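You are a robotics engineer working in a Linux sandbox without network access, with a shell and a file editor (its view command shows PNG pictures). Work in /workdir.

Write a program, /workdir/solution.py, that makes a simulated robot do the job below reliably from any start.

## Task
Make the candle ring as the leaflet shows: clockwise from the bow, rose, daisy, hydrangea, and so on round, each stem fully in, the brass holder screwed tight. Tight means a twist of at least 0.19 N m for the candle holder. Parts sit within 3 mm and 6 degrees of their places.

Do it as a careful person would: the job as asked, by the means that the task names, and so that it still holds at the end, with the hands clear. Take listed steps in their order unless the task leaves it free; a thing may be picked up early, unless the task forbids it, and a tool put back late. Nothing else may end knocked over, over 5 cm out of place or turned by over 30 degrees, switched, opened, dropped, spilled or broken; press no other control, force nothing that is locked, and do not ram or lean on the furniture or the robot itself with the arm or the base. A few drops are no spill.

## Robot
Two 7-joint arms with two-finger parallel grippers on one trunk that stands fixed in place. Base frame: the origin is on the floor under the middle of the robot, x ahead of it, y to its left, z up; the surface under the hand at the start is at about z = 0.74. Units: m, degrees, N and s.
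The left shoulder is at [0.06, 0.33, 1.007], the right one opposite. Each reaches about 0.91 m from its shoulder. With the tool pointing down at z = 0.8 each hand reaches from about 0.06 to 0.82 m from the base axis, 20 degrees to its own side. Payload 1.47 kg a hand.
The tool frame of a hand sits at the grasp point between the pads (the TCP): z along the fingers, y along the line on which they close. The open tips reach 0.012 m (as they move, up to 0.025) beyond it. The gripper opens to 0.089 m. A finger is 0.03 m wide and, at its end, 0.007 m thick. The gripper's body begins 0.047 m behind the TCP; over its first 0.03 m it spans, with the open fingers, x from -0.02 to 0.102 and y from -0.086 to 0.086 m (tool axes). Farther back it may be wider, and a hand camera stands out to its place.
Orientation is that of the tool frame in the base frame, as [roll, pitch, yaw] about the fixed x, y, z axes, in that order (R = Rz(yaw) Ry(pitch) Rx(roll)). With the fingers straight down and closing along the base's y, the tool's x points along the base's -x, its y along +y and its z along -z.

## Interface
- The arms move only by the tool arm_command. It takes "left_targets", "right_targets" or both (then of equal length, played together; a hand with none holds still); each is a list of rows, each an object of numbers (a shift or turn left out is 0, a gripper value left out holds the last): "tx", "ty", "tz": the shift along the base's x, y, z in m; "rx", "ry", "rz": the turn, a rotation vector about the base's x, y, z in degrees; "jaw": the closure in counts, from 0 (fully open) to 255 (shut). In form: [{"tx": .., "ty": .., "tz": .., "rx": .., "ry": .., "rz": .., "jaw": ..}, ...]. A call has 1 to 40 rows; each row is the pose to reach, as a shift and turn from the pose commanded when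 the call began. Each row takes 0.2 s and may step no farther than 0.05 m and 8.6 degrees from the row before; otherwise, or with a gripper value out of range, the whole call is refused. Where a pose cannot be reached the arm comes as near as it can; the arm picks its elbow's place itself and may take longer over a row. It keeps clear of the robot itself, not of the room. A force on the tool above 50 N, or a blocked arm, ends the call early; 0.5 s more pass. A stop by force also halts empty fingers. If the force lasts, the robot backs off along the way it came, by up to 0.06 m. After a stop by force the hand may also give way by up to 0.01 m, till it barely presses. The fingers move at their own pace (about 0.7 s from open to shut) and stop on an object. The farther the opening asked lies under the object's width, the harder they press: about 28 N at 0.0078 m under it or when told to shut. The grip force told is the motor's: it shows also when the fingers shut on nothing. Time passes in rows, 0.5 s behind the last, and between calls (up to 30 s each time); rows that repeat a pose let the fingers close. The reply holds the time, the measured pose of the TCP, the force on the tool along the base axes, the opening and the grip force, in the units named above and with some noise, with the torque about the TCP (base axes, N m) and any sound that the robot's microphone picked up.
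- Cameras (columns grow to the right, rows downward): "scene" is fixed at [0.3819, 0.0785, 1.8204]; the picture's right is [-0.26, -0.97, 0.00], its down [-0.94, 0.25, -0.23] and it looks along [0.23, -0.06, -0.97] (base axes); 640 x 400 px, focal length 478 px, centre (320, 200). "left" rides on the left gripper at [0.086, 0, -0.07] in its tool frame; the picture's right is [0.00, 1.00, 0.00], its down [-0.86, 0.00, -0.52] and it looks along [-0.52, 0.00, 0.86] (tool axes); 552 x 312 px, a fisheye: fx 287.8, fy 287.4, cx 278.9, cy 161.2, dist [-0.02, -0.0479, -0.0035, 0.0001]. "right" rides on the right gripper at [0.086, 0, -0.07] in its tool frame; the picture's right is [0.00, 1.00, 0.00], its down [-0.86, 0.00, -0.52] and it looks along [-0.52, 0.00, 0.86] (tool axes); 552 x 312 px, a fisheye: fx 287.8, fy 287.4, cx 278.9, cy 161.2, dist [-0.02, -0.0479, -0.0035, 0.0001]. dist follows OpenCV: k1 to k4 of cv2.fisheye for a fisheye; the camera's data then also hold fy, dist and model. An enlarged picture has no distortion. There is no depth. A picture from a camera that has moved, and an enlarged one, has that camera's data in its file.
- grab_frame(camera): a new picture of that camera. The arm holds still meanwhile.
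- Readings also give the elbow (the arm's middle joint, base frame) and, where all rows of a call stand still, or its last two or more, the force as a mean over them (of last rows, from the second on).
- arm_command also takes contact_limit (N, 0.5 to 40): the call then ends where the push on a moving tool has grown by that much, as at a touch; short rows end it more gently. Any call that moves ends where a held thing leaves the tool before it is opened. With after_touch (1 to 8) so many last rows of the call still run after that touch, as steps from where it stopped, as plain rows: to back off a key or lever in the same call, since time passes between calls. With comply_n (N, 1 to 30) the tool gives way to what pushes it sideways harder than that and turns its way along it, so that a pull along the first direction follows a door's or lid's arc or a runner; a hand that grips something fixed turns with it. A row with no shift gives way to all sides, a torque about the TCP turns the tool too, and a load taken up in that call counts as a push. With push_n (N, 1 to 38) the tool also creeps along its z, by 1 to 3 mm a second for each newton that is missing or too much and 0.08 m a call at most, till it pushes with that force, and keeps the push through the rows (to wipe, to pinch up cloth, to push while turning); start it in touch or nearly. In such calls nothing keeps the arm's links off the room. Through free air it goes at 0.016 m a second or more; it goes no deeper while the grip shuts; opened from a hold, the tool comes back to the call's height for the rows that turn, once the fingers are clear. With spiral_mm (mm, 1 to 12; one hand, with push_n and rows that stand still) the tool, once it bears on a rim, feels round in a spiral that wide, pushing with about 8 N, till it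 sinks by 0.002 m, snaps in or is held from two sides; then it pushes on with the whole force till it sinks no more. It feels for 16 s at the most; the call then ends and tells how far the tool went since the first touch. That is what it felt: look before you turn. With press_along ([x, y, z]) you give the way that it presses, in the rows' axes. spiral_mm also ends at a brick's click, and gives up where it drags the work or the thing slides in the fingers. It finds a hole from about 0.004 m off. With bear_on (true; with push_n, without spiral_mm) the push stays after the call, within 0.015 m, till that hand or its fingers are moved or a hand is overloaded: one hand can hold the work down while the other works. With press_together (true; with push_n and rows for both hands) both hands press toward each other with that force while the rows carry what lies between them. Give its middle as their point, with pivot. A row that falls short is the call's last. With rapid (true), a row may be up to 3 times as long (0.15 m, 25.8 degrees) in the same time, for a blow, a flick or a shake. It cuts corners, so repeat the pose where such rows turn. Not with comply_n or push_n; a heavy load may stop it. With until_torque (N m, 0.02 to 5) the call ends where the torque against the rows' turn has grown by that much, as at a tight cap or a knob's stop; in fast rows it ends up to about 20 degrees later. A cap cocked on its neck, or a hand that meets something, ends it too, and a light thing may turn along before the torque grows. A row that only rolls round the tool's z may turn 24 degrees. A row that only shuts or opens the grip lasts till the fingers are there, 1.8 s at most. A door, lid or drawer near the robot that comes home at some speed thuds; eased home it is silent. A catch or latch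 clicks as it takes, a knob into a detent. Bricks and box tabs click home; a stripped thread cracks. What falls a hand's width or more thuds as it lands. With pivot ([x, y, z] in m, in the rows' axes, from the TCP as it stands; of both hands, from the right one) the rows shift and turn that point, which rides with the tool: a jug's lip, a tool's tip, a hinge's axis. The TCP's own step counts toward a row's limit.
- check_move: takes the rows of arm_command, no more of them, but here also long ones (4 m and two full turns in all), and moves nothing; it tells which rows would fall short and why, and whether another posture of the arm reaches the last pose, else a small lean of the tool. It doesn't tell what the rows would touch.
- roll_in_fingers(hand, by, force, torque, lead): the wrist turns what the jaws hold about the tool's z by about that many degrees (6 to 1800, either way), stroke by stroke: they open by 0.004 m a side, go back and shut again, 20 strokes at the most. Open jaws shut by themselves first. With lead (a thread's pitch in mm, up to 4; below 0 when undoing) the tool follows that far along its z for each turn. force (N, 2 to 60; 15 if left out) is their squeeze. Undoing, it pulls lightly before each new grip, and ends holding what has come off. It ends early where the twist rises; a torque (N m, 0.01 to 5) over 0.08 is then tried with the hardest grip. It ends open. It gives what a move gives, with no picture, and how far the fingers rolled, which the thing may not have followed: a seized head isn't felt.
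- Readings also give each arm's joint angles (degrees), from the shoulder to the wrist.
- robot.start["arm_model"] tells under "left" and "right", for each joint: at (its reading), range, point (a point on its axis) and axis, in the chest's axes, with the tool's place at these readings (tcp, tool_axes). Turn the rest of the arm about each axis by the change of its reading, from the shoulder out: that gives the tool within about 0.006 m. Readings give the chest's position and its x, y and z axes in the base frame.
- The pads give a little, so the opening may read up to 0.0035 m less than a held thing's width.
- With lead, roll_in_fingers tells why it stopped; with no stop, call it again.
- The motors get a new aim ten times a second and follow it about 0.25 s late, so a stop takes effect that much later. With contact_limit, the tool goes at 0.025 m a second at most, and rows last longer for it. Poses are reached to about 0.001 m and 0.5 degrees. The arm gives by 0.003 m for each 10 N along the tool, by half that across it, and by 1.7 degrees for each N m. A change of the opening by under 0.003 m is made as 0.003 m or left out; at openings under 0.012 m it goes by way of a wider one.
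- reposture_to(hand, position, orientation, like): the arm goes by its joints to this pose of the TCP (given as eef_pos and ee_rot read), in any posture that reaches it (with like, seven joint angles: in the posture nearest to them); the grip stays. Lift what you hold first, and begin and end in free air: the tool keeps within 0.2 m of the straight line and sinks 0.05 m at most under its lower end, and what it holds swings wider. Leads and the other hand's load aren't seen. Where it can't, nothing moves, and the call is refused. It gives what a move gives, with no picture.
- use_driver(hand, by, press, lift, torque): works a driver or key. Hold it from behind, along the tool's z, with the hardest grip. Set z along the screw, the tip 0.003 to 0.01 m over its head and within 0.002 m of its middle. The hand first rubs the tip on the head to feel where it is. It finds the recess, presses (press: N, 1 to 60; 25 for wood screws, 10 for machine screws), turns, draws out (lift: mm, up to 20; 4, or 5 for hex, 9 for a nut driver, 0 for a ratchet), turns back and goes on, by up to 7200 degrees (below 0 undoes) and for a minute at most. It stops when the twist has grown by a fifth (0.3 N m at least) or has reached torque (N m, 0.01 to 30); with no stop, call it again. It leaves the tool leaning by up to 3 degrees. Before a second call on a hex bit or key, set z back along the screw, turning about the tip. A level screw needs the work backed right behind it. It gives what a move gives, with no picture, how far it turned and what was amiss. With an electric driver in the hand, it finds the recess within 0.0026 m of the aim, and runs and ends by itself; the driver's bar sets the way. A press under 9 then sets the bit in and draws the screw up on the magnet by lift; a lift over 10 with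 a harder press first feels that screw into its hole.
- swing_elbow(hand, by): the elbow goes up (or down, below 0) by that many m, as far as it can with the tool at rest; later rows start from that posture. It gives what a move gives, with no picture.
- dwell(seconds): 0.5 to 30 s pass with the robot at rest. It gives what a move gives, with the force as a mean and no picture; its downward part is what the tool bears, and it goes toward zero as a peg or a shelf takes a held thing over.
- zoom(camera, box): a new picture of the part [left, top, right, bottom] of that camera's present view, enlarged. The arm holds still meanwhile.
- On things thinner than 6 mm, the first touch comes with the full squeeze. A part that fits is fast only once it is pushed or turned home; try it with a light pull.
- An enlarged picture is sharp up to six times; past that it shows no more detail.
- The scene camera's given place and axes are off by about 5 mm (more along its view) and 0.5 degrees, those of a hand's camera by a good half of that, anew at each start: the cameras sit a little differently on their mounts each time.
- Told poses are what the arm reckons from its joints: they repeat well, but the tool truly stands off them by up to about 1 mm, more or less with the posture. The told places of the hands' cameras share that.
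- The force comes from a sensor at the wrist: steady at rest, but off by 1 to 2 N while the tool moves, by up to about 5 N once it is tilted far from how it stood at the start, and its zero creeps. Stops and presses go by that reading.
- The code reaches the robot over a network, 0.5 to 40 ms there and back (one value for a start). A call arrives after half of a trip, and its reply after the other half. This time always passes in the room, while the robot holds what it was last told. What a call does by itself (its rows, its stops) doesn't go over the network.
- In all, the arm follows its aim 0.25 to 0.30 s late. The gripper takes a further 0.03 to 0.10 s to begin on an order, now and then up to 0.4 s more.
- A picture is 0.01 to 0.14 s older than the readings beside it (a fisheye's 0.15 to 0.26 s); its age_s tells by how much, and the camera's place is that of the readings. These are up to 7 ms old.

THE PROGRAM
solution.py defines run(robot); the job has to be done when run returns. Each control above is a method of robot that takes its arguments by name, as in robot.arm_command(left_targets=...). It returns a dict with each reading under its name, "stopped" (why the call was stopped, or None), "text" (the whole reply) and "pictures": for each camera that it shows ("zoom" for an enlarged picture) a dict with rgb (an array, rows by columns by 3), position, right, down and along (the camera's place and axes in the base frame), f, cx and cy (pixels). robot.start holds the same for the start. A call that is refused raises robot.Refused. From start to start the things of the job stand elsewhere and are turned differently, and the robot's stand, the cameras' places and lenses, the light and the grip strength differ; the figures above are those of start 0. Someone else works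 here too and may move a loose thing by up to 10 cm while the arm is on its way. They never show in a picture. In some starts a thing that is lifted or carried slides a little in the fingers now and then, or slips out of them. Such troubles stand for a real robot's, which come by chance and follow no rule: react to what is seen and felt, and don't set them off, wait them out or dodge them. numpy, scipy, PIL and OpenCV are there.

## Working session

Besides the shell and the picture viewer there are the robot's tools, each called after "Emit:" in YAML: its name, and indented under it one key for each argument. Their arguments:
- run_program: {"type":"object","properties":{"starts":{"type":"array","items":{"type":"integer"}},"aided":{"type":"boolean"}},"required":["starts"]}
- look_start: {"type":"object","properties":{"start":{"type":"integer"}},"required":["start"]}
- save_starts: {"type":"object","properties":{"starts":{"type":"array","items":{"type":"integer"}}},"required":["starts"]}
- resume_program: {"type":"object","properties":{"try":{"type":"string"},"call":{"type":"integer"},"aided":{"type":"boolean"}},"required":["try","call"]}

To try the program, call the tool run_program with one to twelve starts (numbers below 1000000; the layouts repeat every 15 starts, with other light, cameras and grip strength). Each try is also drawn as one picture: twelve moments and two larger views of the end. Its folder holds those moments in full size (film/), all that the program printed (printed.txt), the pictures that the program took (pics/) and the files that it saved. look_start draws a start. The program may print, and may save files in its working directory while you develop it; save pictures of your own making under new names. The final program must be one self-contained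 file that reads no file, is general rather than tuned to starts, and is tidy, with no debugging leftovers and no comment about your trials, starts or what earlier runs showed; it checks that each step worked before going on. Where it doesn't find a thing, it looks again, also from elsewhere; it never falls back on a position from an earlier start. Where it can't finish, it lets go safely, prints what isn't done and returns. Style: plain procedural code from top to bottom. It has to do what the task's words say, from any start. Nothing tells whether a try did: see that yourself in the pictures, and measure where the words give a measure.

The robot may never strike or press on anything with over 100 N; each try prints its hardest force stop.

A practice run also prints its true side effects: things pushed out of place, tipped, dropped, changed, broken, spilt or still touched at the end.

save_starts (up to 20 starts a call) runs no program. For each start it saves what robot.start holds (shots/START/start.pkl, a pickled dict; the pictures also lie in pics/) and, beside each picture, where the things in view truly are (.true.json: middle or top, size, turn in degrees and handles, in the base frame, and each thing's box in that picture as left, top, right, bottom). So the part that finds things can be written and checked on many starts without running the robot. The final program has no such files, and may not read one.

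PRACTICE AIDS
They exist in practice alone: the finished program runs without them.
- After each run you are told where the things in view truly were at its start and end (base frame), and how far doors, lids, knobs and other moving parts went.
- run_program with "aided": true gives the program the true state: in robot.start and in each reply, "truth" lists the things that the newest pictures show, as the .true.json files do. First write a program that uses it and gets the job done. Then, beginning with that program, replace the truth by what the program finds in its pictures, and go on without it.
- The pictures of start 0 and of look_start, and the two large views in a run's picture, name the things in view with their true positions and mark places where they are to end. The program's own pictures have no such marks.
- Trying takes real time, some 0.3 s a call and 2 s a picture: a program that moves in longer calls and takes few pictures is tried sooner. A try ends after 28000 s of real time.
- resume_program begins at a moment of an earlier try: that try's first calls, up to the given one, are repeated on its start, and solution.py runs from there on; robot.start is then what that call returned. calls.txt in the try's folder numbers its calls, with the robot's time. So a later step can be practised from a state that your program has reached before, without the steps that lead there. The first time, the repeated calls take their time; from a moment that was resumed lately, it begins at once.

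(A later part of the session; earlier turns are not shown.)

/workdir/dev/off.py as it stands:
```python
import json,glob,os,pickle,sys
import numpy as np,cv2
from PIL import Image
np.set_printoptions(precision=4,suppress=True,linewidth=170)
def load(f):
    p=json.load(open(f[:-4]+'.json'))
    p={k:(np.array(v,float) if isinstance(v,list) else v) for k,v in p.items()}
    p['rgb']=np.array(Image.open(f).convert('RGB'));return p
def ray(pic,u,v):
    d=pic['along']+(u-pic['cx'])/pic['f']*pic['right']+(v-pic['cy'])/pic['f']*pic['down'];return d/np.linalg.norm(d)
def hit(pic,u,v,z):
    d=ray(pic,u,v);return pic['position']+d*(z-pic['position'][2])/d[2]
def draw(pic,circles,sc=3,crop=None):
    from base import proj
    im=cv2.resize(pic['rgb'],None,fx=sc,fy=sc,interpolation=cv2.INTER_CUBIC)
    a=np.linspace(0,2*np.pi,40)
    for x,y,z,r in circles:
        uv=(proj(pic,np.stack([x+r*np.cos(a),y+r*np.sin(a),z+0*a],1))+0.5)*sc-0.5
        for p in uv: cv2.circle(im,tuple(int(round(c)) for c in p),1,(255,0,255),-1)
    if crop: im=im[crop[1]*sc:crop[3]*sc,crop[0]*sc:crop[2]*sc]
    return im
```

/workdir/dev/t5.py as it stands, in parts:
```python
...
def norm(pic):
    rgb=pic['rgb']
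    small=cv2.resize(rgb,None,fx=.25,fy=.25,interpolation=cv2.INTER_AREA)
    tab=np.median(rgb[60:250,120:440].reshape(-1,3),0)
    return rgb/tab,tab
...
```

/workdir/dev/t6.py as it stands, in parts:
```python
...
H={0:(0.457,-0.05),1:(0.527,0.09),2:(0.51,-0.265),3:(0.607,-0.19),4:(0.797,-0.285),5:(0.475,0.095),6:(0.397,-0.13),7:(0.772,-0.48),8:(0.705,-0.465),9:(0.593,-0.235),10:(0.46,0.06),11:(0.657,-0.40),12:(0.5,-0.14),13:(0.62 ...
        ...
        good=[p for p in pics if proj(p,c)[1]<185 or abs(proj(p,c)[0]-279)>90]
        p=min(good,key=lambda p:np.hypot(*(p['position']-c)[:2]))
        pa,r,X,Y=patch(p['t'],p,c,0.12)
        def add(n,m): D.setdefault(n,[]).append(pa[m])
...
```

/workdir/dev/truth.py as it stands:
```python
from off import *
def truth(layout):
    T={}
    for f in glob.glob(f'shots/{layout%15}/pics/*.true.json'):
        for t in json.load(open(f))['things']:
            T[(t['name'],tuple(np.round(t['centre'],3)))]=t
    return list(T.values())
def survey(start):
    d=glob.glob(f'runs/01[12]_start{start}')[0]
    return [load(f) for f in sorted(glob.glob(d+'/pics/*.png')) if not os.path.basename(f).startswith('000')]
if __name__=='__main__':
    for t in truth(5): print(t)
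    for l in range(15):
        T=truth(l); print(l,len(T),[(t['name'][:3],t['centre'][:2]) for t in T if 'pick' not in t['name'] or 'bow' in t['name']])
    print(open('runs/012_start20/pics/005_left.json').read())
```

```bash
mkdir -p /workdir/src && cd /workdir && cat > src/a_head.py <<'E'
"""Builds the candle ring as the leaflet shows.

The holder is screwed on first; then come the bow, the roses, the daisies, the
hydrangeas, the candle and the chimney. Everything is found with the hand cameras.

A tool pose is (x, y, z, yaw, tilt): yaw is the bearing of the camera side of the hand,
and tilt leans the fingers toward that side, about the level line on which they close.
"""
import cv2
import numpy as np
from scipy.optimize import least_squares, linear_sum_assignment
from scipy.spatial.transform import Rotation

HANDS = ("left", "right")
SIDE = {"left": 1, "right": -1}
TABLE = 0.74

# The ring and its leaflet.
HOLES = 13
HOLE_CIRCLE = 0.088
RING_TOP = 0.772
RING_RADIUS = 0.113
LEAFLET_HALF_WIDTH = 0.21
LEAFLET_TOP = 1.02
LEAFLET_LEAN = np.radians(30)
STEPS = (("bow", (0,)), ("rose", (1, 4, 7, 10)), ("daisy", (2, 5, 8, 11)),
         ("hydrangea", (3, 6, 9, 12)))

# The parts: width, height, fingertips over the foot in the grip, height of the seated foot.
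PICK = dict(width=0.032, height=0.047, grip=0.0235, seat=0.753)
PARTS = dict(bow=PICK, rose=PICK, daisy=PICK, hydrangea=PICK,
             holder=dict(width=0.055, height=0.028, grip=0.008, seat=0.752),
             candle=dict(width=0.032, height=0.076, grip=0.032, seat=0.768),
             chimney=dict(width=0.0475, height=0.088, grip=0.060, seat=0.768))

# The arm and the hand.
ARM_LENGTH = 0.6488
WRIST_OFFSET = 0.076
WRIST_TO_TCP = 0.2467
JAW_SPAN = 0.089
CAMERA_IN_TOOL = np.array([0.086, 0.0, -0.07])
CAMERA_DOWN = 31.2
PARK_JOINTS = [0, -16, 0, 128, 0, 68, 0]

state = {}


E
cat > src/c_see.py <<'E'
# ---------------------------------------------------------------- pictures

def project(picture, points):
    """Pixel columns and rows of points given in the base frame."""
    offset = np.asarray(points, float) - picture["position"]
    x, y, z = (offset @ picture[axis] for axis in ("right", "down", "along"))
    if picture.get("model") == "fisheye":
        radius = np.hypot(x, y) + 1e-12
        angle = np.arctan2(radius, z)
        scale = angle * np.polyval([*picture["dist"][::-1], 1], angle ** 2) / radius
    else:
        scale = 1 / np.maximum(z, 1e-3)
    return np.stack([picture["cx"] + picture["f"] * scale * x,
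                     picture["cy"] + picture.get("fy", picture["f"]) * scale * y], -1)


def corrected(picture, error):
    """The picture with its camera shifted and turned by an error given in tool axes."""
    tool = picture["tool"]
    turn = Rotation.from_rotvec(tool @ error[3:]).as_matrix()
    axes = {axis: turn @ picture[axis] for axis in ("right", "down", "along")}
    return dict(picture, position=picture["position"] + tool @ error[:3], **axes)


def log_tones(picture):
    """Redness, blueness and lightness of each pixel, as logarithms."""
    logs = np.log(picture["rgb"].astype(np.float32) + 4)
    return np.dstack([logs[..., 0] - logs[..., 1], logs[..., 2] - logs[..., 1], logs.mean(-1)])


def table_tone(pictures):
    """The tone that the bare table has in these pictures of one camera."""
    tones = np.concatenate([log_tones(p)[::4, ::4].reshape(-1, 3) for p in pictures])
    beige = (abs(tones[:, 0] - 0.05) < 0.15) & (abs(tones[:, 1] + 0.17) < 0.15) & (tones[:, 2] > 4)
    return np.median(tones[beige], axis=0)


def ramp(values, zero, one):
    return np.clip((values - zero) / (one - zero), 0, 1)


def materials(picture):
    """How much each pixel looks like each material, judged against the table's tone."""
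    red, blue, light = np.moveaxis(log_tones(picture) - picture["table"], -1, 0)
    return dict(
        red=ramp(red, 0.45, 0.9) * ramp(blue, -0.2, 0.0),
        blue=ramp(blue, 0.28, 0.45) * ramp(red, 0.1, 0.0),
        gold=ramp(blue, -0.12, -0.3) * ramp(red, 0.0, 0.06),
        pink=ramp(red, 0.025, 0.09) * ramp(blue, -0.05, -0.01) * ramp(red, 0.45, 0.3),
        petal=ramp(blue, 0.005, 0.04) * ramp(blue, 0.17, 0.13) * ramp(abs(red + 0.02), 0.08, 0.05),
        wax=ramp(abs(blue + 0.015), 0.06, 0.035) * ramp(abs(red), 0.05, 0.025),
        moss=ramp(red, -0.1, -0.18) * ramp(blue, -0.05, -0.15),
        slate=ramp(abs(blue - 0.19), 0.12, 0.07) * ramp(light, -0.45, -0.6),
        paper=ramp(blue, 0.03, 0.07) * ramp(blue, 0.25, 0.2) * ramp(light, -0.65, -0.5),
        brass=np.clip(red - 0.3 * blue, -0.1, 0.4),
        light=light)


def make_grid(low, high, cell):
    """A level grid of points; the first index runs along x and the second along y."""
    axes = [np.arange(a, b + cell / 2, cell) for a, b in zip(low, high)]
    return dict(points=np.dstack(np.meshgrid(*axes, indexing="ij")), cell=cell)


def grid_around(centre, half, cell):
    return make_grid(np.subtract(centre[:2], half), np.add(centre[:2], half), cell)


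def plan_view(picture, grid):
    """A function that gives the map of a material on the grid at a height."""
    layers = materials(picture)
    layers["seen"] = clear_pixels(picture)
    pixels = {}

    def layer(name, height):
        if height not in pixels:
            level = np.full(grid["points"].shape[:2], height)
            pixels[height] = project(picture, np.dstack([grid["points"], level])).astype(np.float32)
        return cv2.remap(layers[name].astype(np.float32), pixels[height], None, cv2.INTER_LINEAR)
    return layer


def clear_pixels(picture):
    """The pixels that lie within the lens's circle and beside the shut fingers."""
    if picture.get("model") != "fisheye":
        return np.ones(picture["rgb"].shape[:2])
    rows, columns = np.indices(picture["rgb"].shape[:2])
    across = abs(columns - picture["cx"]) / picture["f"]
    down = (rows - picture["cy"]) / picture["f"]
    fingers = (down > 0.09) & (across < 0.07 + 0.5 * down)
    return ~fingers & (np.hypot(across, down) < 0.9)


def band(values, grid, inner, outer):
    """The mean of a map over a circular band round each of its points."""
    reach = int(np.ceil(outer / grid["cell"])) + 1
    radius = np.hypot(*np.mgrid[-reach:reach + 1, -reach:reach + 1])
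    kernel = np.clip(outer / grid["cell"] - radius + 0.5, 0, 1)
    if inner:
        kernel -= np.clip(inner / grid["cell"] - radius + 0.5, 0, 1)
    return cv2.filter2D(values, -1, kernel / kernel.sum(), borderType=cv2.BORDER_REPLICATE)


def likeness(kind, layer, grid, foot=TABLE):
    """For each point of the grid, how well an upright part of this kind fits there (up to 1)."""
    def mean(name, height, inner, outer):
        return band(layer(name, round(foot + height, 4)), grid, inner, outer)

    if kind == "rose":
        return mean("red", 0.038, 0, 0.013)
    if kind == "hydrangea":
        return mean("blue", 0.038, 0, 0.013)
    if kind == "bow":
        return mean("gold", 0.038, 0, 0.013) - mean("gold", 0.038, 0.021, 0.026)
    if kind == "daisy":
        return np.minimum(mean("gold", 0.044, 0, 0.005), 1.2 * mean("petal", 0.044, 0.009, 0.013))
    if kind == "holder":
        return 2 * mean("gold", 0.024, 0, 0.026) - 1
    if kind == "candle":
        edge = mean("light", 0.058, 0.007, 0.014) - mean("light", 0.058, 0.018, 0.023)
        top = np.minimum(ramp(edge, 0, 0.12), mean("wax", 0.058, 0.008, 0.014))
        return top * (0.5 + 0.5 * ramp(mean("gold", 0.066, 0, 0.004), 0, 0.3))
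    walls = [mean("pink", height, 0.019, 0.024) for height in (0.01, 0.044, 0.08)]
    return 1.3 * np.min(walls, axis=0)


def peaks(score, grid, least, apart):
    """The local maxima of a map as (score, point), best first."""
    score, found = score.copy(), []
    while score.max() > least:
        index = np.unravel_index(score.argmax(), score.shape)
        point = grid["points"][index]
        distance = np.linalg.norm(grid["points"] - point, axis=-1)
        weight = np.where(distance < apart / 3, np.maximum(score - 0.85 * score[index], 0), 0)
        found.append((score[index], np.tensordot(weight, grid["points"], 2) / weight.sum()))
        score[distance < apart] = 0
    return found


# ---------------------------------------------------------------- the table as a whole

def merge_views(pictures, grid):
    """Maps of every kind of part and of the fixtures, the steepest views counting most."""
    sums, weights = {}, 1e-4
    for picture in pictures:
        layer = plan_view(picture, grid)
        off_axis = np.linalg.norm(grid["points"] - picture["position"][:2], axis=-1)
        seen = ramp(band(layer("seen", 0.778), grid, 0, 0.024), 0.8, 1)
        weight = seen * np.cos(np.arctan2(off_axis, picture["position"][2] - 0.778)) ** 8
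        maps = {kind: likeness(kind, layer, grid) for kind in PARTS}
        maps.update(moss=layer("moss", RING_TOP), slate=layer("slate", TABLE + 0.018),
                    paper=layer("paper", TABLE + 0.005))
        for name, values in maps.items():
            sums[name] = sums.get(name, 0) + weight * values
        weights = weights + weight
    return {name: (values / weights).astype(np.float32) for name, values in sums.items()}


def find_leaflet(paper, grid):
    """The middle of the leaflet's foot and the level direction in which it leans back."""
    size = int(0.26 / grid["cell"])
    x, y = np.mgrid[-size // 2:size // 2 + 1, -size:size + 1] * grid["cell"]
    x = x - x.mean()
    best = (0.0, None)
    for angle in np.radians(np.arange(-24, 25, 1.5)):
        depth, across = x * np.cos(angle) + y * np.sin(angle), y * np.cos(angle) - x * np.sin(angle)
        face = (abs(depth - 0.008) < 0.008) & (abs(across) < LEAFLET_HALF_WIDTH)
        around = (abs(depth) < 0.016) & (abs(across) < LEAFLET_HALF_WIDTH + 0.03) & ~face
        score = cv2.filter2D(paper, -1, (face / face.sum() - around / face.sum()).astype(np.float32))
        score[grid["points"][..., 0] > 1.0] = 0
        if score.max() > best[0]:
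            foot = grid["points"][np.unravel_index(score.argmax(), score.shape)]
            best = (score.max(), dict(foot=foot, back=np.array([np.cos(angle), np.sin(angle)])))
    return best[1] if best[0] > 0.3 else None


def leaflet_distance(points):
    """How far points lie outside the wedge that the leaflet fills."""
    leaflet = state["leaflet"]
    if leaflet is None:
        return np.ones(points.shape[:-1])
    offset = points[..., :2] - leaflet["foot"]
    depth, across = offset @ leaflet["back"], offset @ (leaflet["back"][::-1] * [-1, 1])
    face = (points[..., 2] - TABLE) * np.sin(LEAFLET_LEAN) - depth * np.cos(LEAFLET_LEAN)
    return np.max([face, abs(across) - LEAFLET_HALF_WIDTH, points[..., 2] - LEAFLET_TOP], axis=0)


E
cat > dev/t7.py <<'E'
from truth import *
from t6 import H
import time
exec(open('src/a_head.py').read()+open('src/c_see.py').read())
NM={'battery candle':'candle','candle chimney':'chimney'}
res={}
for s in range(15,30):
    pics=survey(s); t0=time.time()
    for h in (0,1):
        t=table_tone(pics[h::2])
        for p in pics[h::2]: p['table']=t
    grid=make_grid((0.28,-0.66),(1.06,0.66),0.002)
    M=merge_views(pics,grid); t1=time.time()
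    state['leaflet']=lf=find_leaflet(M['paper'],grid)
    sc=band(M['moss'],grid,0.07,0.105)-band(M['moss'],grid,0.0,0.055)
    ring=peaks(sc,grid,0.3,0.2)
    T=[(NM.get(t['name'],t['name'].split()[0]),np.array(t['centre'][:2])) for t in truth(s)]+[('holder',np.array(H[s%15]))]
    print(s,'leaf',lf['foot'],np.degrees(np.arcsin(lf['back'][1])).round(),'ring',[(round(a,2),((b-dict(T)['moss'])*1000).round()) for a,b in ring],'t %.1f %.1f'%(t1-t0,time.time()-t1))
    P=grid['points']
    ok=(np.minimum(np.linalg.norm(P-[.06,.33],axis=-1),np.linalg.norm(P-[.06,-.33],axis=-1))<0.9)&(leaflet_distance(np.dstack([P,P[...,0]*0+TABLE]))>0.01)
    for k in PARTS:
        f=peaks(M[k]*ok,grid,0.1,0.03)
        tp=[p for n,p in T if n==k]
        for p in tp:
            m=[(a,np.linalg.norm(b-p)) for a,b in f if np.linalg.norm(b-p)<0.02]
            res.setdefault(k,([],[]))[0].append((*(m[0] if m else (0,0)),s))
        res[k][1].extend((round(float(a),2),s,b.round(2),min(T,key=lambda t:np.linalg.norm(t[1]-b))[0]) for a,b in f if min(np.linalg.norm(b-p) for p in tp)>0.02)
for k,(a,b) in res.items():
    a=np.array(a); print(k,'true',np.sort(a[:,0])[:4].round(2),np.median(a[:,0]).round(2),'err max',a[:,1].max().round(4),'false',sorted(b,key=lambda x:-x[0])[:3])
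E
python3 dev/t7.py
```

```text
15 leaf [ 0.862 -0.034] 0.0 ring [(np.float32(0.81), array([0., 4.]))] t 3.1 0.6
16 leaf [0.904 0.032] -4.0 ring [(np.float32(0.82), array([1., 2.]))] t 2.6 0.6
17 leaf [0.82  0.126] 3.0 ring [(np.float32(0.83), array([-1.,  2.]))] t 4.3 1.0
18 leaf [ 0.882 -0.042] 2.0 ring [(np.float32(0.85), array([-1., -0.]))] t 2.5 0.6
19 leaf [0.808 0.184] -2.0 ring [(np.float32(0.81), array([0., 7.]))] t 2.9 0.6
20 leaf [0.868 0.07 ] 2.0 ring [(np.float32(0.86), array([-3.,  4.]))] t 3.8 0.8
21 leaf [0.832 0.056] -4.0 ring [(np.float32(0.81), array([0., 3.]))] t 3.4 0.6
22 leaf [ 0.828 -0.08 ] 0.0 ring [(np.float32(0.85), array([ 4., -4.]))] t 2.5 1.0
23 leaf [ 0.84  -0.188] 2.0 ring [(np.float32(0.84), array([-2., -0.]))] t 2.9 0.7
24 leaf [ 0.86  -0.056] -2.0 ring [(np.float32(0.85), array([1., 1.]))] t 2.5 0.6
25 leaf [ 0.822 -0.046] 9.0 ring [(np.float32(0.84), array([3., 3.]))] t 2.4 0.6
26 leaf [ 0.87 -0.06] 2.0 ring [(np.float32(0.83), array([1., 2.]))] t 2.6 0.6
27 leaf [0.846 0.014] 2.0 ring [(np.float32(0.84), array([1., 4.]))] t 2.4 0.5
28 leaf [0.86  0.026] -4.0 ring [(np.float32(0.84), array([-1.,  2.]))] t 3.8 0.6
29 leaf [0.842 0.054] -3.0 ring [(np.float32(0.84), array([-1.,  5.]))] t 2.8 1.0
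bow true [0.88 0.94 0.94 0.95] 0.97 err max 0.0117 false [(0.55, 21, array([ 0.4 , -0.13]), 'holder'), (0.51, 17, array([ 0.5 , -0.27]), 'holder'), (0.51, 19, array([ 0.81, -0.28]), 'holder')]
rose true [0.69 0.81 0.81 0.83] 0.94 err max 0.0127 false [(0.13, 15, array([ 0.49, -0.28]), 'rose')]
daisy true [0.48 0.53 0.54 0.6 ] 0.91 err max 0.0105 false [(0.51, 23, array([0.66, 0.09]), 'bow'), (0.33, 23, array([0.63, 0.1 ]), 'bow'), (0.28, 26, array([ 0.84, -0.63]), 'holder')]
hydrangea true [0.87 0.89 0.91 0.92] 0.97 err max 0.012 false [(0.18, 19, array([ 0.39, -0.04]), 'hydrangea'), (0.17, 22, array([0.84, 0.66]), 'bow'), (0.17, 22, array([0.81, 0.66]), 'bow')]
holder true [0.68 0.87 0.94 0.95] 0.98 err max 0.0153 false []
candle true [0.53 0.73 0.76 0.82] 0.92 err max 0.01 false [(0.73, 18, array([ 0.89, -0.65]), 'hydrangea'), (0.69, 18, array([ 0.85, -0.65]), 'hydrangea'), (0.66, 18, array([ 0.82, -0.65]), 'hydrangea')]
chimney true [0.51 0.67 0.68 0.79] 0.96 err max 0.01 false [(1.13, 23, array([0.44, 0.66]), 'daisy'), (1.13, 23, array([0.69, 0.66]), 'hydrangea'), (1.11, 23, array([0.84, 0.66]), 'hydrangea')]
```

```bash
cd /workdir && cat > src/b_move.py <<'E'
# ---------------------------------------------------------------- moving the arms

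def tool_axes(pose):
    return Rotation.from_euler("xyz", [180, -pose[4], pose[3]], degrees=True).as_matrix()


def reading(hand, name):
    return np.array(state["reply"][f"{hand}_{name}"], float)


def measured_pose(hand):
    _, pitch, yaw = reading(hand, "ee_rot")
    return np.array([*reading(hand, "eef_pos"), yaw, -pitch])


def raised(pose, height):
    return pose + [0, 0, height, 0, 0]


def interpolate(start, poses, step, turn=8.0):
    """The poses of the rows that lead from start through the given poses."""
    path = []
    for goal in poses:
        change = goal - start
        count = np.ceil(max(1, np.linalg.norm(change[:3]) / step, np.hypot(*change[3:]) / turn))
        path += [start + change * i / count for i in range(1, int(count) + 1)]
        start = goal
    return path


def play(paths, gap=None, **options):
    """Plays a list of poses for each hand given. Returns why it was stopped, or None."""
    count = max(len(path) for path in paths.values())
    for first in range(0, count, 20):
        targets = {}
        for hand, path in paths.items():
            start, rows = state["aim"][hand], []
            for index in range(first, min(first + 20, count)):
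                pose = path[min(index, len(path) - 1)]
                turn = Rotation.from_matrix(tool_axes(pose) @ tool_axes(start).T)
                values = [*(pose - start)[:3], *turn.as_rotvec(degrees=True)]
                rows.append(dict(zip(("tx", "ty", "tz", "rx", "ry", "rz"), map(float, values))))
                if gap is not None:
                    rows[-1]["jaw"] = int(round(255 * (1 - gap / JAW_SPAN)))
            targets[hand + "_targets"] = rows
            state["aim"][hand] = pose
        state["reply"] = state["robot"].arm_command(**targets, **options)
        stop = state["reply"]["stopped"]
        for hand in paths:
            here = measured_pose(hand)
            if not stop and np.linalg.norm((here - state["aim"][hand])[:3]) > 0.008:
                stop = "the hand fell short"
            if stop:
                state["aim"][hand] = here
        if stop:
            return stop
    return None


def move(hand, *poses, step=0.04, rest=0, **options):
    path = interpolate(state["aim"][hand], poses, step)
    return play({hand: path + path[-1:] * rest}, **options)


def set_gap(hand, gap):
    move(hand, state["aim"][hand], gap=gap)
    return float(reading(hand, "finger_gap"))


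def settle_at(hand, pose):
    """Takes out the error that is left at the end of a move to this pose."""
    for _ in range(2):
        error = measured_pose(hand) - pose
        if np.linalg.norm(error[:2]) < 0.0006:
            break
        state["aim"][hand] = pose + error * [1, 1, 0, 0, 0]
        move(hand, pose)


def park(hand):
    """Takes the hand to its side, in a posture from which it reaches the whole table."""
    pose = np.array([0.38, 0.47 * SIDE[hand], 1.02, 0.0, 0.0])
    if np.allclose(state["aim"][hand], pose):
        return
    if state["aim"][hand][0] > 0.6 or state["aim"][hand][2] < 0.95:
        travel(hand, pose)
    state["reply"] = state["robot"].reposture_to(
        hand=hand, position=pose[:3].tolist(), orientation=[180, 0, 0], like=PARK_JOINTS)
    state["aim"][hand] = measured_pose(hand) if state["reply"]["stopped"] else pose


def use(hand):
    """Gets the other hand out of this one's way."""
    park("left" if hand == "right" else "right")


# ---------------------------------------------------------------- reach and clearance

def shoulder(hand):
    return np.array([0.06, 0.33 * SIDE[hand], 1.007])


def bearing(hand, point):
    offset = point[:2] - shoulder(hand)[:2]
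    return np.degrees(np.arctan2(offset[1], offset[0]))


def spare_reach(hand, pose):
    """How much farther the arm could stretch at this pose; below 0 it is out of reach."""
    along = tool_axes(pose)[:, 2]
    wrist = pose[:3] - WRIST_TO_TCP * along - shoulder(hand)
    if abs(pose[3] - bearing(hand, wrist + shoulder(hand))) > 140 or pose[1] * SIDE[hand] < -0.25:
        return -1.0
    height = wrist @ along
    stretch = np.hypot(np.sqrt(wrist @ wrist - height ** 2) - WRIST_OFFSET, height)
    return min(ARM_LENGTH - stretch, wrist[0] - 0.17)


def fingertip(gap):
    """How far the fingertips reach beyond the TCP at this opening."""
    return np.sqrt(0.057 ** 2 - (gap / 2 - 0.009) ** 2) - 0.0317


def hand_points(closed, opened):
    """Points on the hand in tool axes, with the fingers anywhere between two openings."""
    def box(low, high, spacing):
        axes = [np.linspace(a, b, int(np.ceil((b - a) / spacing)) + 1) for a, b in zip(low, high)]
        return np.stack(np.meshgrid(*axes), -1).reshape(-1, 3)

    inner, outer, tip = closed / 2, opened / 2, fingertip(closed)
    finger = np.vstack([box((-0.015, inner, tip - 0.011), (0.015, outer + 0.007, tip), 0.008),
                        box((-0.015, inner, tip - 0.04), (0.015, outer + 0.016, tip - 0.011), 0.008),
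                        box((-0.019, inner, -0.03), (0.019, outer + 0.032, -0.016), 0.015),
                        box((-0.019, inner, -0.05), (0.019, outer + 0.05, -0.031), 0.02)])
    return np.vstack([finger, finger * [1, -1, 1],
                      box((-0.035, -0.055, -0.09), (0.07, 0.055, -0.047), 0.025),
                      box((0.07, -0.03, -0.095), (0.115, 0.03, -0.055), 0.02),
                      box((-0.06, -0.04, -0.12), (-0.035, 0.04, -0.078), 0.025)])


def ring_point(place):
    """Where a hole of the ring lies; the place None is the ring's middle."""
    ring = state["ring"]
    if place is None:
        return ring["centre"].copy()
    angle = ring["angle"] - place * 2 * np.pi / HOLES
    return ring["centre"] + HOLE_CIRCLE * np.array([np.cos(angle), np.sin(angle)])


def obstacles(but=None):
    """What stands on the table, as upright cylinders: x, y, radius and the height of the top."""
    rows = [(*point, 0.007, TABLE + 0.019) for point in state["racks"]]
    rows += [(*thing["at"], PARTS[thing["kind"]]["width"] / 2, TABLE + PARTS[thing["kind"]]["height"])
             for thing in state["things"] if thing is not but]
    if state["ring"]:
        angles = np.linspace(0, 2 * np.pi, 40, endpoint=False)
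        rows += [(*(ring_point(None) + 0.087 * np.array([np.cos(a), np.sin(a)])), 0.027, RING_TOP - 0.002)
                 for a in angles]
    rows += [(*ring_point(place), PARTS[kind]["width"] / 2, PARTS[kind]["seat"] + PARTS[kind]["height"])
             for kind, place in state["fitted"]]
    return np.reshape(rows, (-1, 4))


def clearance(pose, points, cylinders):
    """The least room round points of the hand, at this pose and anywhere straight above it."""
    points = points @ tool_axes(pose).T + pose[:3]
    room = min(leaflet_distance(points).min() - 0.008, 0.02)
    near = np.linalg.norm(cylinders[:, :2] - pose[:2], axis=1) < 0.17
    for x, y, radius, top in cylinders[near & (cylinders[:, 3] > points[:, 2].min() - 0.005)]:
        low = points[points[:, 2] < top + 0.01]
        beside = np.hypot(low[:, 0] - x, low[:, 1] - y) - radius
        room = min(room, np.maximum(beside, 2 * (low[:, 2] - top)).min())
    return room


def travel(hand, goal, hang=0.03, **options):
    """Moves to a pose above the tops of all things; hang is how far the load reaches down."""
    start = state["aim"][hand]
    height = max(obstacles()[:, 3].max(initial=0), TABLE + 0.09) + hang + 0.02
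    first, last = (raised(pose, max(0, height - pose[2])) for pose in (start, goal))
    points = np.vstack([hand_points(0.03, 0.07), [0, 0, hang]])

    def drawn_in(pose, radius):
        offset = pose[:2] - shoulder(hand)[:2]
        return pose - np.r_[offset * max(0, 1 - radius / np.linalg.norm(offset)), 0, 0, 0]

    for radius in (1.0, 0.72, 0.66, 0.6, 0.55):
        way = [first, drawn_in(first, radius), drawn_in(last, radius), last]
        if all(spare_reach(hand, pose) > 0 and clearance(pose, points, np.zeros((0, 4))) > 0
               for pose in interpolate(first, way[1:], 0.03)[1:-1]):
            break
    way = [pose for pose, before in zip(way + [goal], [start] + way) if not np.allclose(pose, before)]
    return move(hand, *(way or [goal]), **options)


# ---------------------------------------------------------------- choosing the grips

def grip_pose(kind, at, foot, yaw, tilt):
    """The tool pose that holds an upright part standing at this point and height."""
    lean = np.radians(tilt)
    height = foot + PARTS[kind]["grip"] + 0.012 * np.cos(lean) + 0.015 * np.sin(lean)
    along = tool_axes((0, 0, 0, yaw, tilt))[:, 2]
    tcp = np.array([*at, height]) - (fingertip(PARTS[kind]["width"]) - 0.012) * along
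    return np.array([*tcp, yaw, tilt])


def yaw_costs(hand, kind, at, foot, tilt, slack, cylinders):
    """What each of YAWS costs for this grip: little with room to spare, infinite if it can't be."""
    width = PARTS[kind]["width"]
    points = hand_points(width, width + slack)
    lift = TABLE + 0.11 - foot if kind != "chimney" else 0.865 - foot
    costs = np.full(len(YAWS), np.inf)
    for index, yaw in enumerate(YAWS):
        pose = grip_pose(kind, at, foot, yaw, tilt)
        reach = min(spare_reach(hand, pose), spare_reach(hand, raised(pose, lift)) + 0.003)
        room = clearance(pose, points, cylinders) if reach > 0.006 else 0
        if room > 0.002:
            costs[index] = (4000 * max(0, 0.009 - room) + 700 * max(0, 0.025 - reach)
                            + 0.05 * abs(yaw - bearing(hand, at)) + 30 * max(0, -SIDE[hand] * at[1]))
    return costs


def choose_job(kind, places):
    """The part, place, hand and tilt to go on with, such that the other parts fit in too."""
    things = [thing for thing in state["things"] if thing["kind"] == kind]
    if not things:
        return None
    ways = [(hand, tilt) for hand in HANDS for tilt in TILTS]
    around = obstacles()
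    takes = np.array([[yaw_costs(hand, kind, thing["at"], TABLE, tilt, OPEN_TO_TAKE, obstacles(thing)).min()
                       for hand, tilt in ways] for thing in things])
    puts = np.array([[yaw_costs(hand, kind, ring_point(place), PARTS[kind]["seat"], tilt, OPEN_TO_LEAVE,
                                around).min() for hand, tilt in ways] for place in places])
    costs = np.minimum(takes[:, None] + puts[None] + [0.6 * tilt for _, tilt in ways], 1e4)
    pairs = zip(*linear_sum_assignment(costs.min(-1)))
    i, j = min(pairs, key=lambda pair: costs[pair].min())
    hand, tilt = ways[costs[i, j].argmin()]
    return dict(kind=kind, thing=things[i], place=places[j], hand=hand, tilt=tilt, cost=costs[i, j].min())


E
python3 - <<'E'
s=open('/workdir/src/a_head.py').read()
s=s.replace("\nstate = {}","""YAWS = np.arange(-150.0, 151.0, 6.0)
TILTS = (0, 8, 15, 22, 29, 36, 43, 50)
OPEN_TO_TAKE = 0.014
OPEN_TO_LEAVE = 0.008

state = {}""")
open('/workdir/src/a_head.py','w').write(s)
E
cat > dev/t8.py <<'E'
from truth import *
from t6 import H
import time
exec(''.join(open(f'src/{n}.py').read() for n in ('a_head','b_move','c_see')))
NM={'battery candle':'candle','candle chimney':'chimney'}
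if not os.path.exists('dev/fix.pkl'):
    F={}
    for s in range(15,30):
        pics=survey(s)
        for h in (0,1):
            t=table_tone(pics[h::2])
            for p in pics[h::2]: p['table']=t
        grid=make_grid((0.28,-0.66),(1.06,0.66),0.002)
        M=merge_views(pics,grid)
        F[s%15]=(find_leaflet(M['paper'],grid),grid['points'][::5,::5][M['slate'][::5,::5]>0.5])
    pickle.dump(F,open('dev/fix.pkl','wb'))
F=pickle.load(open('dev/fix.pkl','rb'))
def world(l):
    T=[(NM.get(t['name'],t['name'].split()[0]),np.array(t['centre'][:2])) for t in truth(l)]+[('holder',np.array(H[l]))]
    m=[t for t in truth(l) if 'moss' in t['name']][0]
    state.update(leaflet=F[l][0],racks=[p for p in F[l][1] if np.linalg.norm(p-dict(T)['moss'])>.12],things=[dict(kind=k,at=p) for k,p in T if k!='moss'],fitted=[],ring=dict(centre=dict(T)['moss'],angle=np.radians(m['yaw']+270)))
if __name__=='__main__':
  for l in range(15):
    world(l); out=[]; t0=time.time()
    for kind,places in (('holder',[None]),*STEPS,('candle',[None]),('chimney',[None])):
        places=list(places)
        while places:
            j=choose_job(kind,places)
            out.append(f"{kind[0:2]}{j['place'] if j['place'] is not None else ''}{j['hand'][0].upper()}{j['tilt']}"+(f"(*{j['cost']-.6*j['tilt']:.0f})" if j['cost']-.6*j['tilt']>22 else ''))
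            places.remove(j['place']); state['things']=[t for t in state['things'] if t is not j['thing']]; state['fitted'].append((kind,j['place']))
    print(l,' '.join(out),'%.0fs'%(time.time()-t0))
E
timeout 560 python3 dev/t8.py
```

```text
0 hoL0 bo0L0 ro4L0 ro1R0 ro7L22 ro10R29 da11R0 da2L0 da8R15 da5L29 hy3L0 hy9R0 hy12R0 hy6L15 caL0 chR8 45s
1 hoL8 bo0L0 ro1L0 ro10R8 ro4L8 ro7L22 da11R0 da8R22 da5L29 da2L36 hy3L0 hy12R0 hy9R8 hy6L36(*23) caL8 chL15 34s
2 hoR15 bo0L0 ro4L0 ro1L0 ro10R8 ro7R29 da11L0 da2L0 da5L8 da8L36 hy3L0 hy12L0 hy9R8 hy6L15 caL15 chR22 32s
3 hoR8 bo0R0 ro10R0 ro1L0 ro4L8 ro7R29 da11R0 da2L0 da8R22 da5L29 hy3L0 hy12R0 hy9R8 hy6L36(*26) caL15 chR8 28s
4 hoR15 bo0L0 ro4L0 ro1L0 ro10R50 ro7L50 da11L0 da2L0 da5L8 da8R22 hy3L0 hy12L0 hy9R8 hy6L15 caL0 chR15 29s
5 hoL0 bo0L0 ro1L0 ro4L0 ro10R8 ro7L22 da11R0 da2L0 da5L15 da8R22 hy3L0 hy12L0 hy9R8 hy6L36 caL0 chL8 33s
6 hoL0 bo0L22 ro10R0 ro4L0 ro1R0 ro7L22 da11L0 da2L0 da5L8 da8R15 hy3L0 hy12R0 hy9R8 hy6L15 caL0 chR8 20s
7 hoR8 bo0L0 ro10R0 ro1L0 ro7R15 ro4L15 da2R0 da11R0 da8R8 da5L22 hy3L0 hy12R0 hy9R22 hy6L36(*27) caL15 chR0 25s
8 hoR0 bo0L0 ro10R0 ro1L0 ro7R8 ro4L29 da11R0 da2L0 da8R15 da5R15 hy9R0 hy3L0 hy12R0 hy6L36 caR0 chR0 21s
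9 hoR0 bo0L0 ro10R0 ro1L0 ro4L15 ro7R22 da11R0 da2L0 da8R8 da5L15 hy9R0 hy3L0 hy12R15 hy6L36(*23) caL8 chR8 31s
10 hoL0 bo0L0 ro10R0 ro1R0 ro7L36 ro4L29 da11R0 da2L0 da5L8 da8R15 hy3L0 hy12R0 hy9R8 hy6L22 caL0 chL8 25s
11 hoR8 bo0L43 ro10L0 ro7R0 ro1L15 ro4R22 da8L0 da11R0 da2L8 da5R8 hy6R0 hy12L0 hy9R0 hy3L22 caL0 chR8 25s
12 hoL0 bo0L15 ro7L0 ro1R0 ro4R0 ro10L22 da2L0 da8L15 da5R15 da11R22 hy6L0 hy3R0 hy12R8 hy9L22 caL8 chR8 26s
13 hoR8 bo0L15 ro10R0 ro4L0 ro1L0 ro7R36 da11L0 da2L0 da8R15 da5L15 hy3L0 hy12R0 hy9R8 hy6L22 caL0 chR8 34s
14 hoL0 bo0R0 ro10R0 ro1L0 ro4L15 ro7R22 da11R0 da2L0 da5L8 da8R15 hy3L0 hy12R0 hy9R15 hy6L22 caL0 chR8 44s
```

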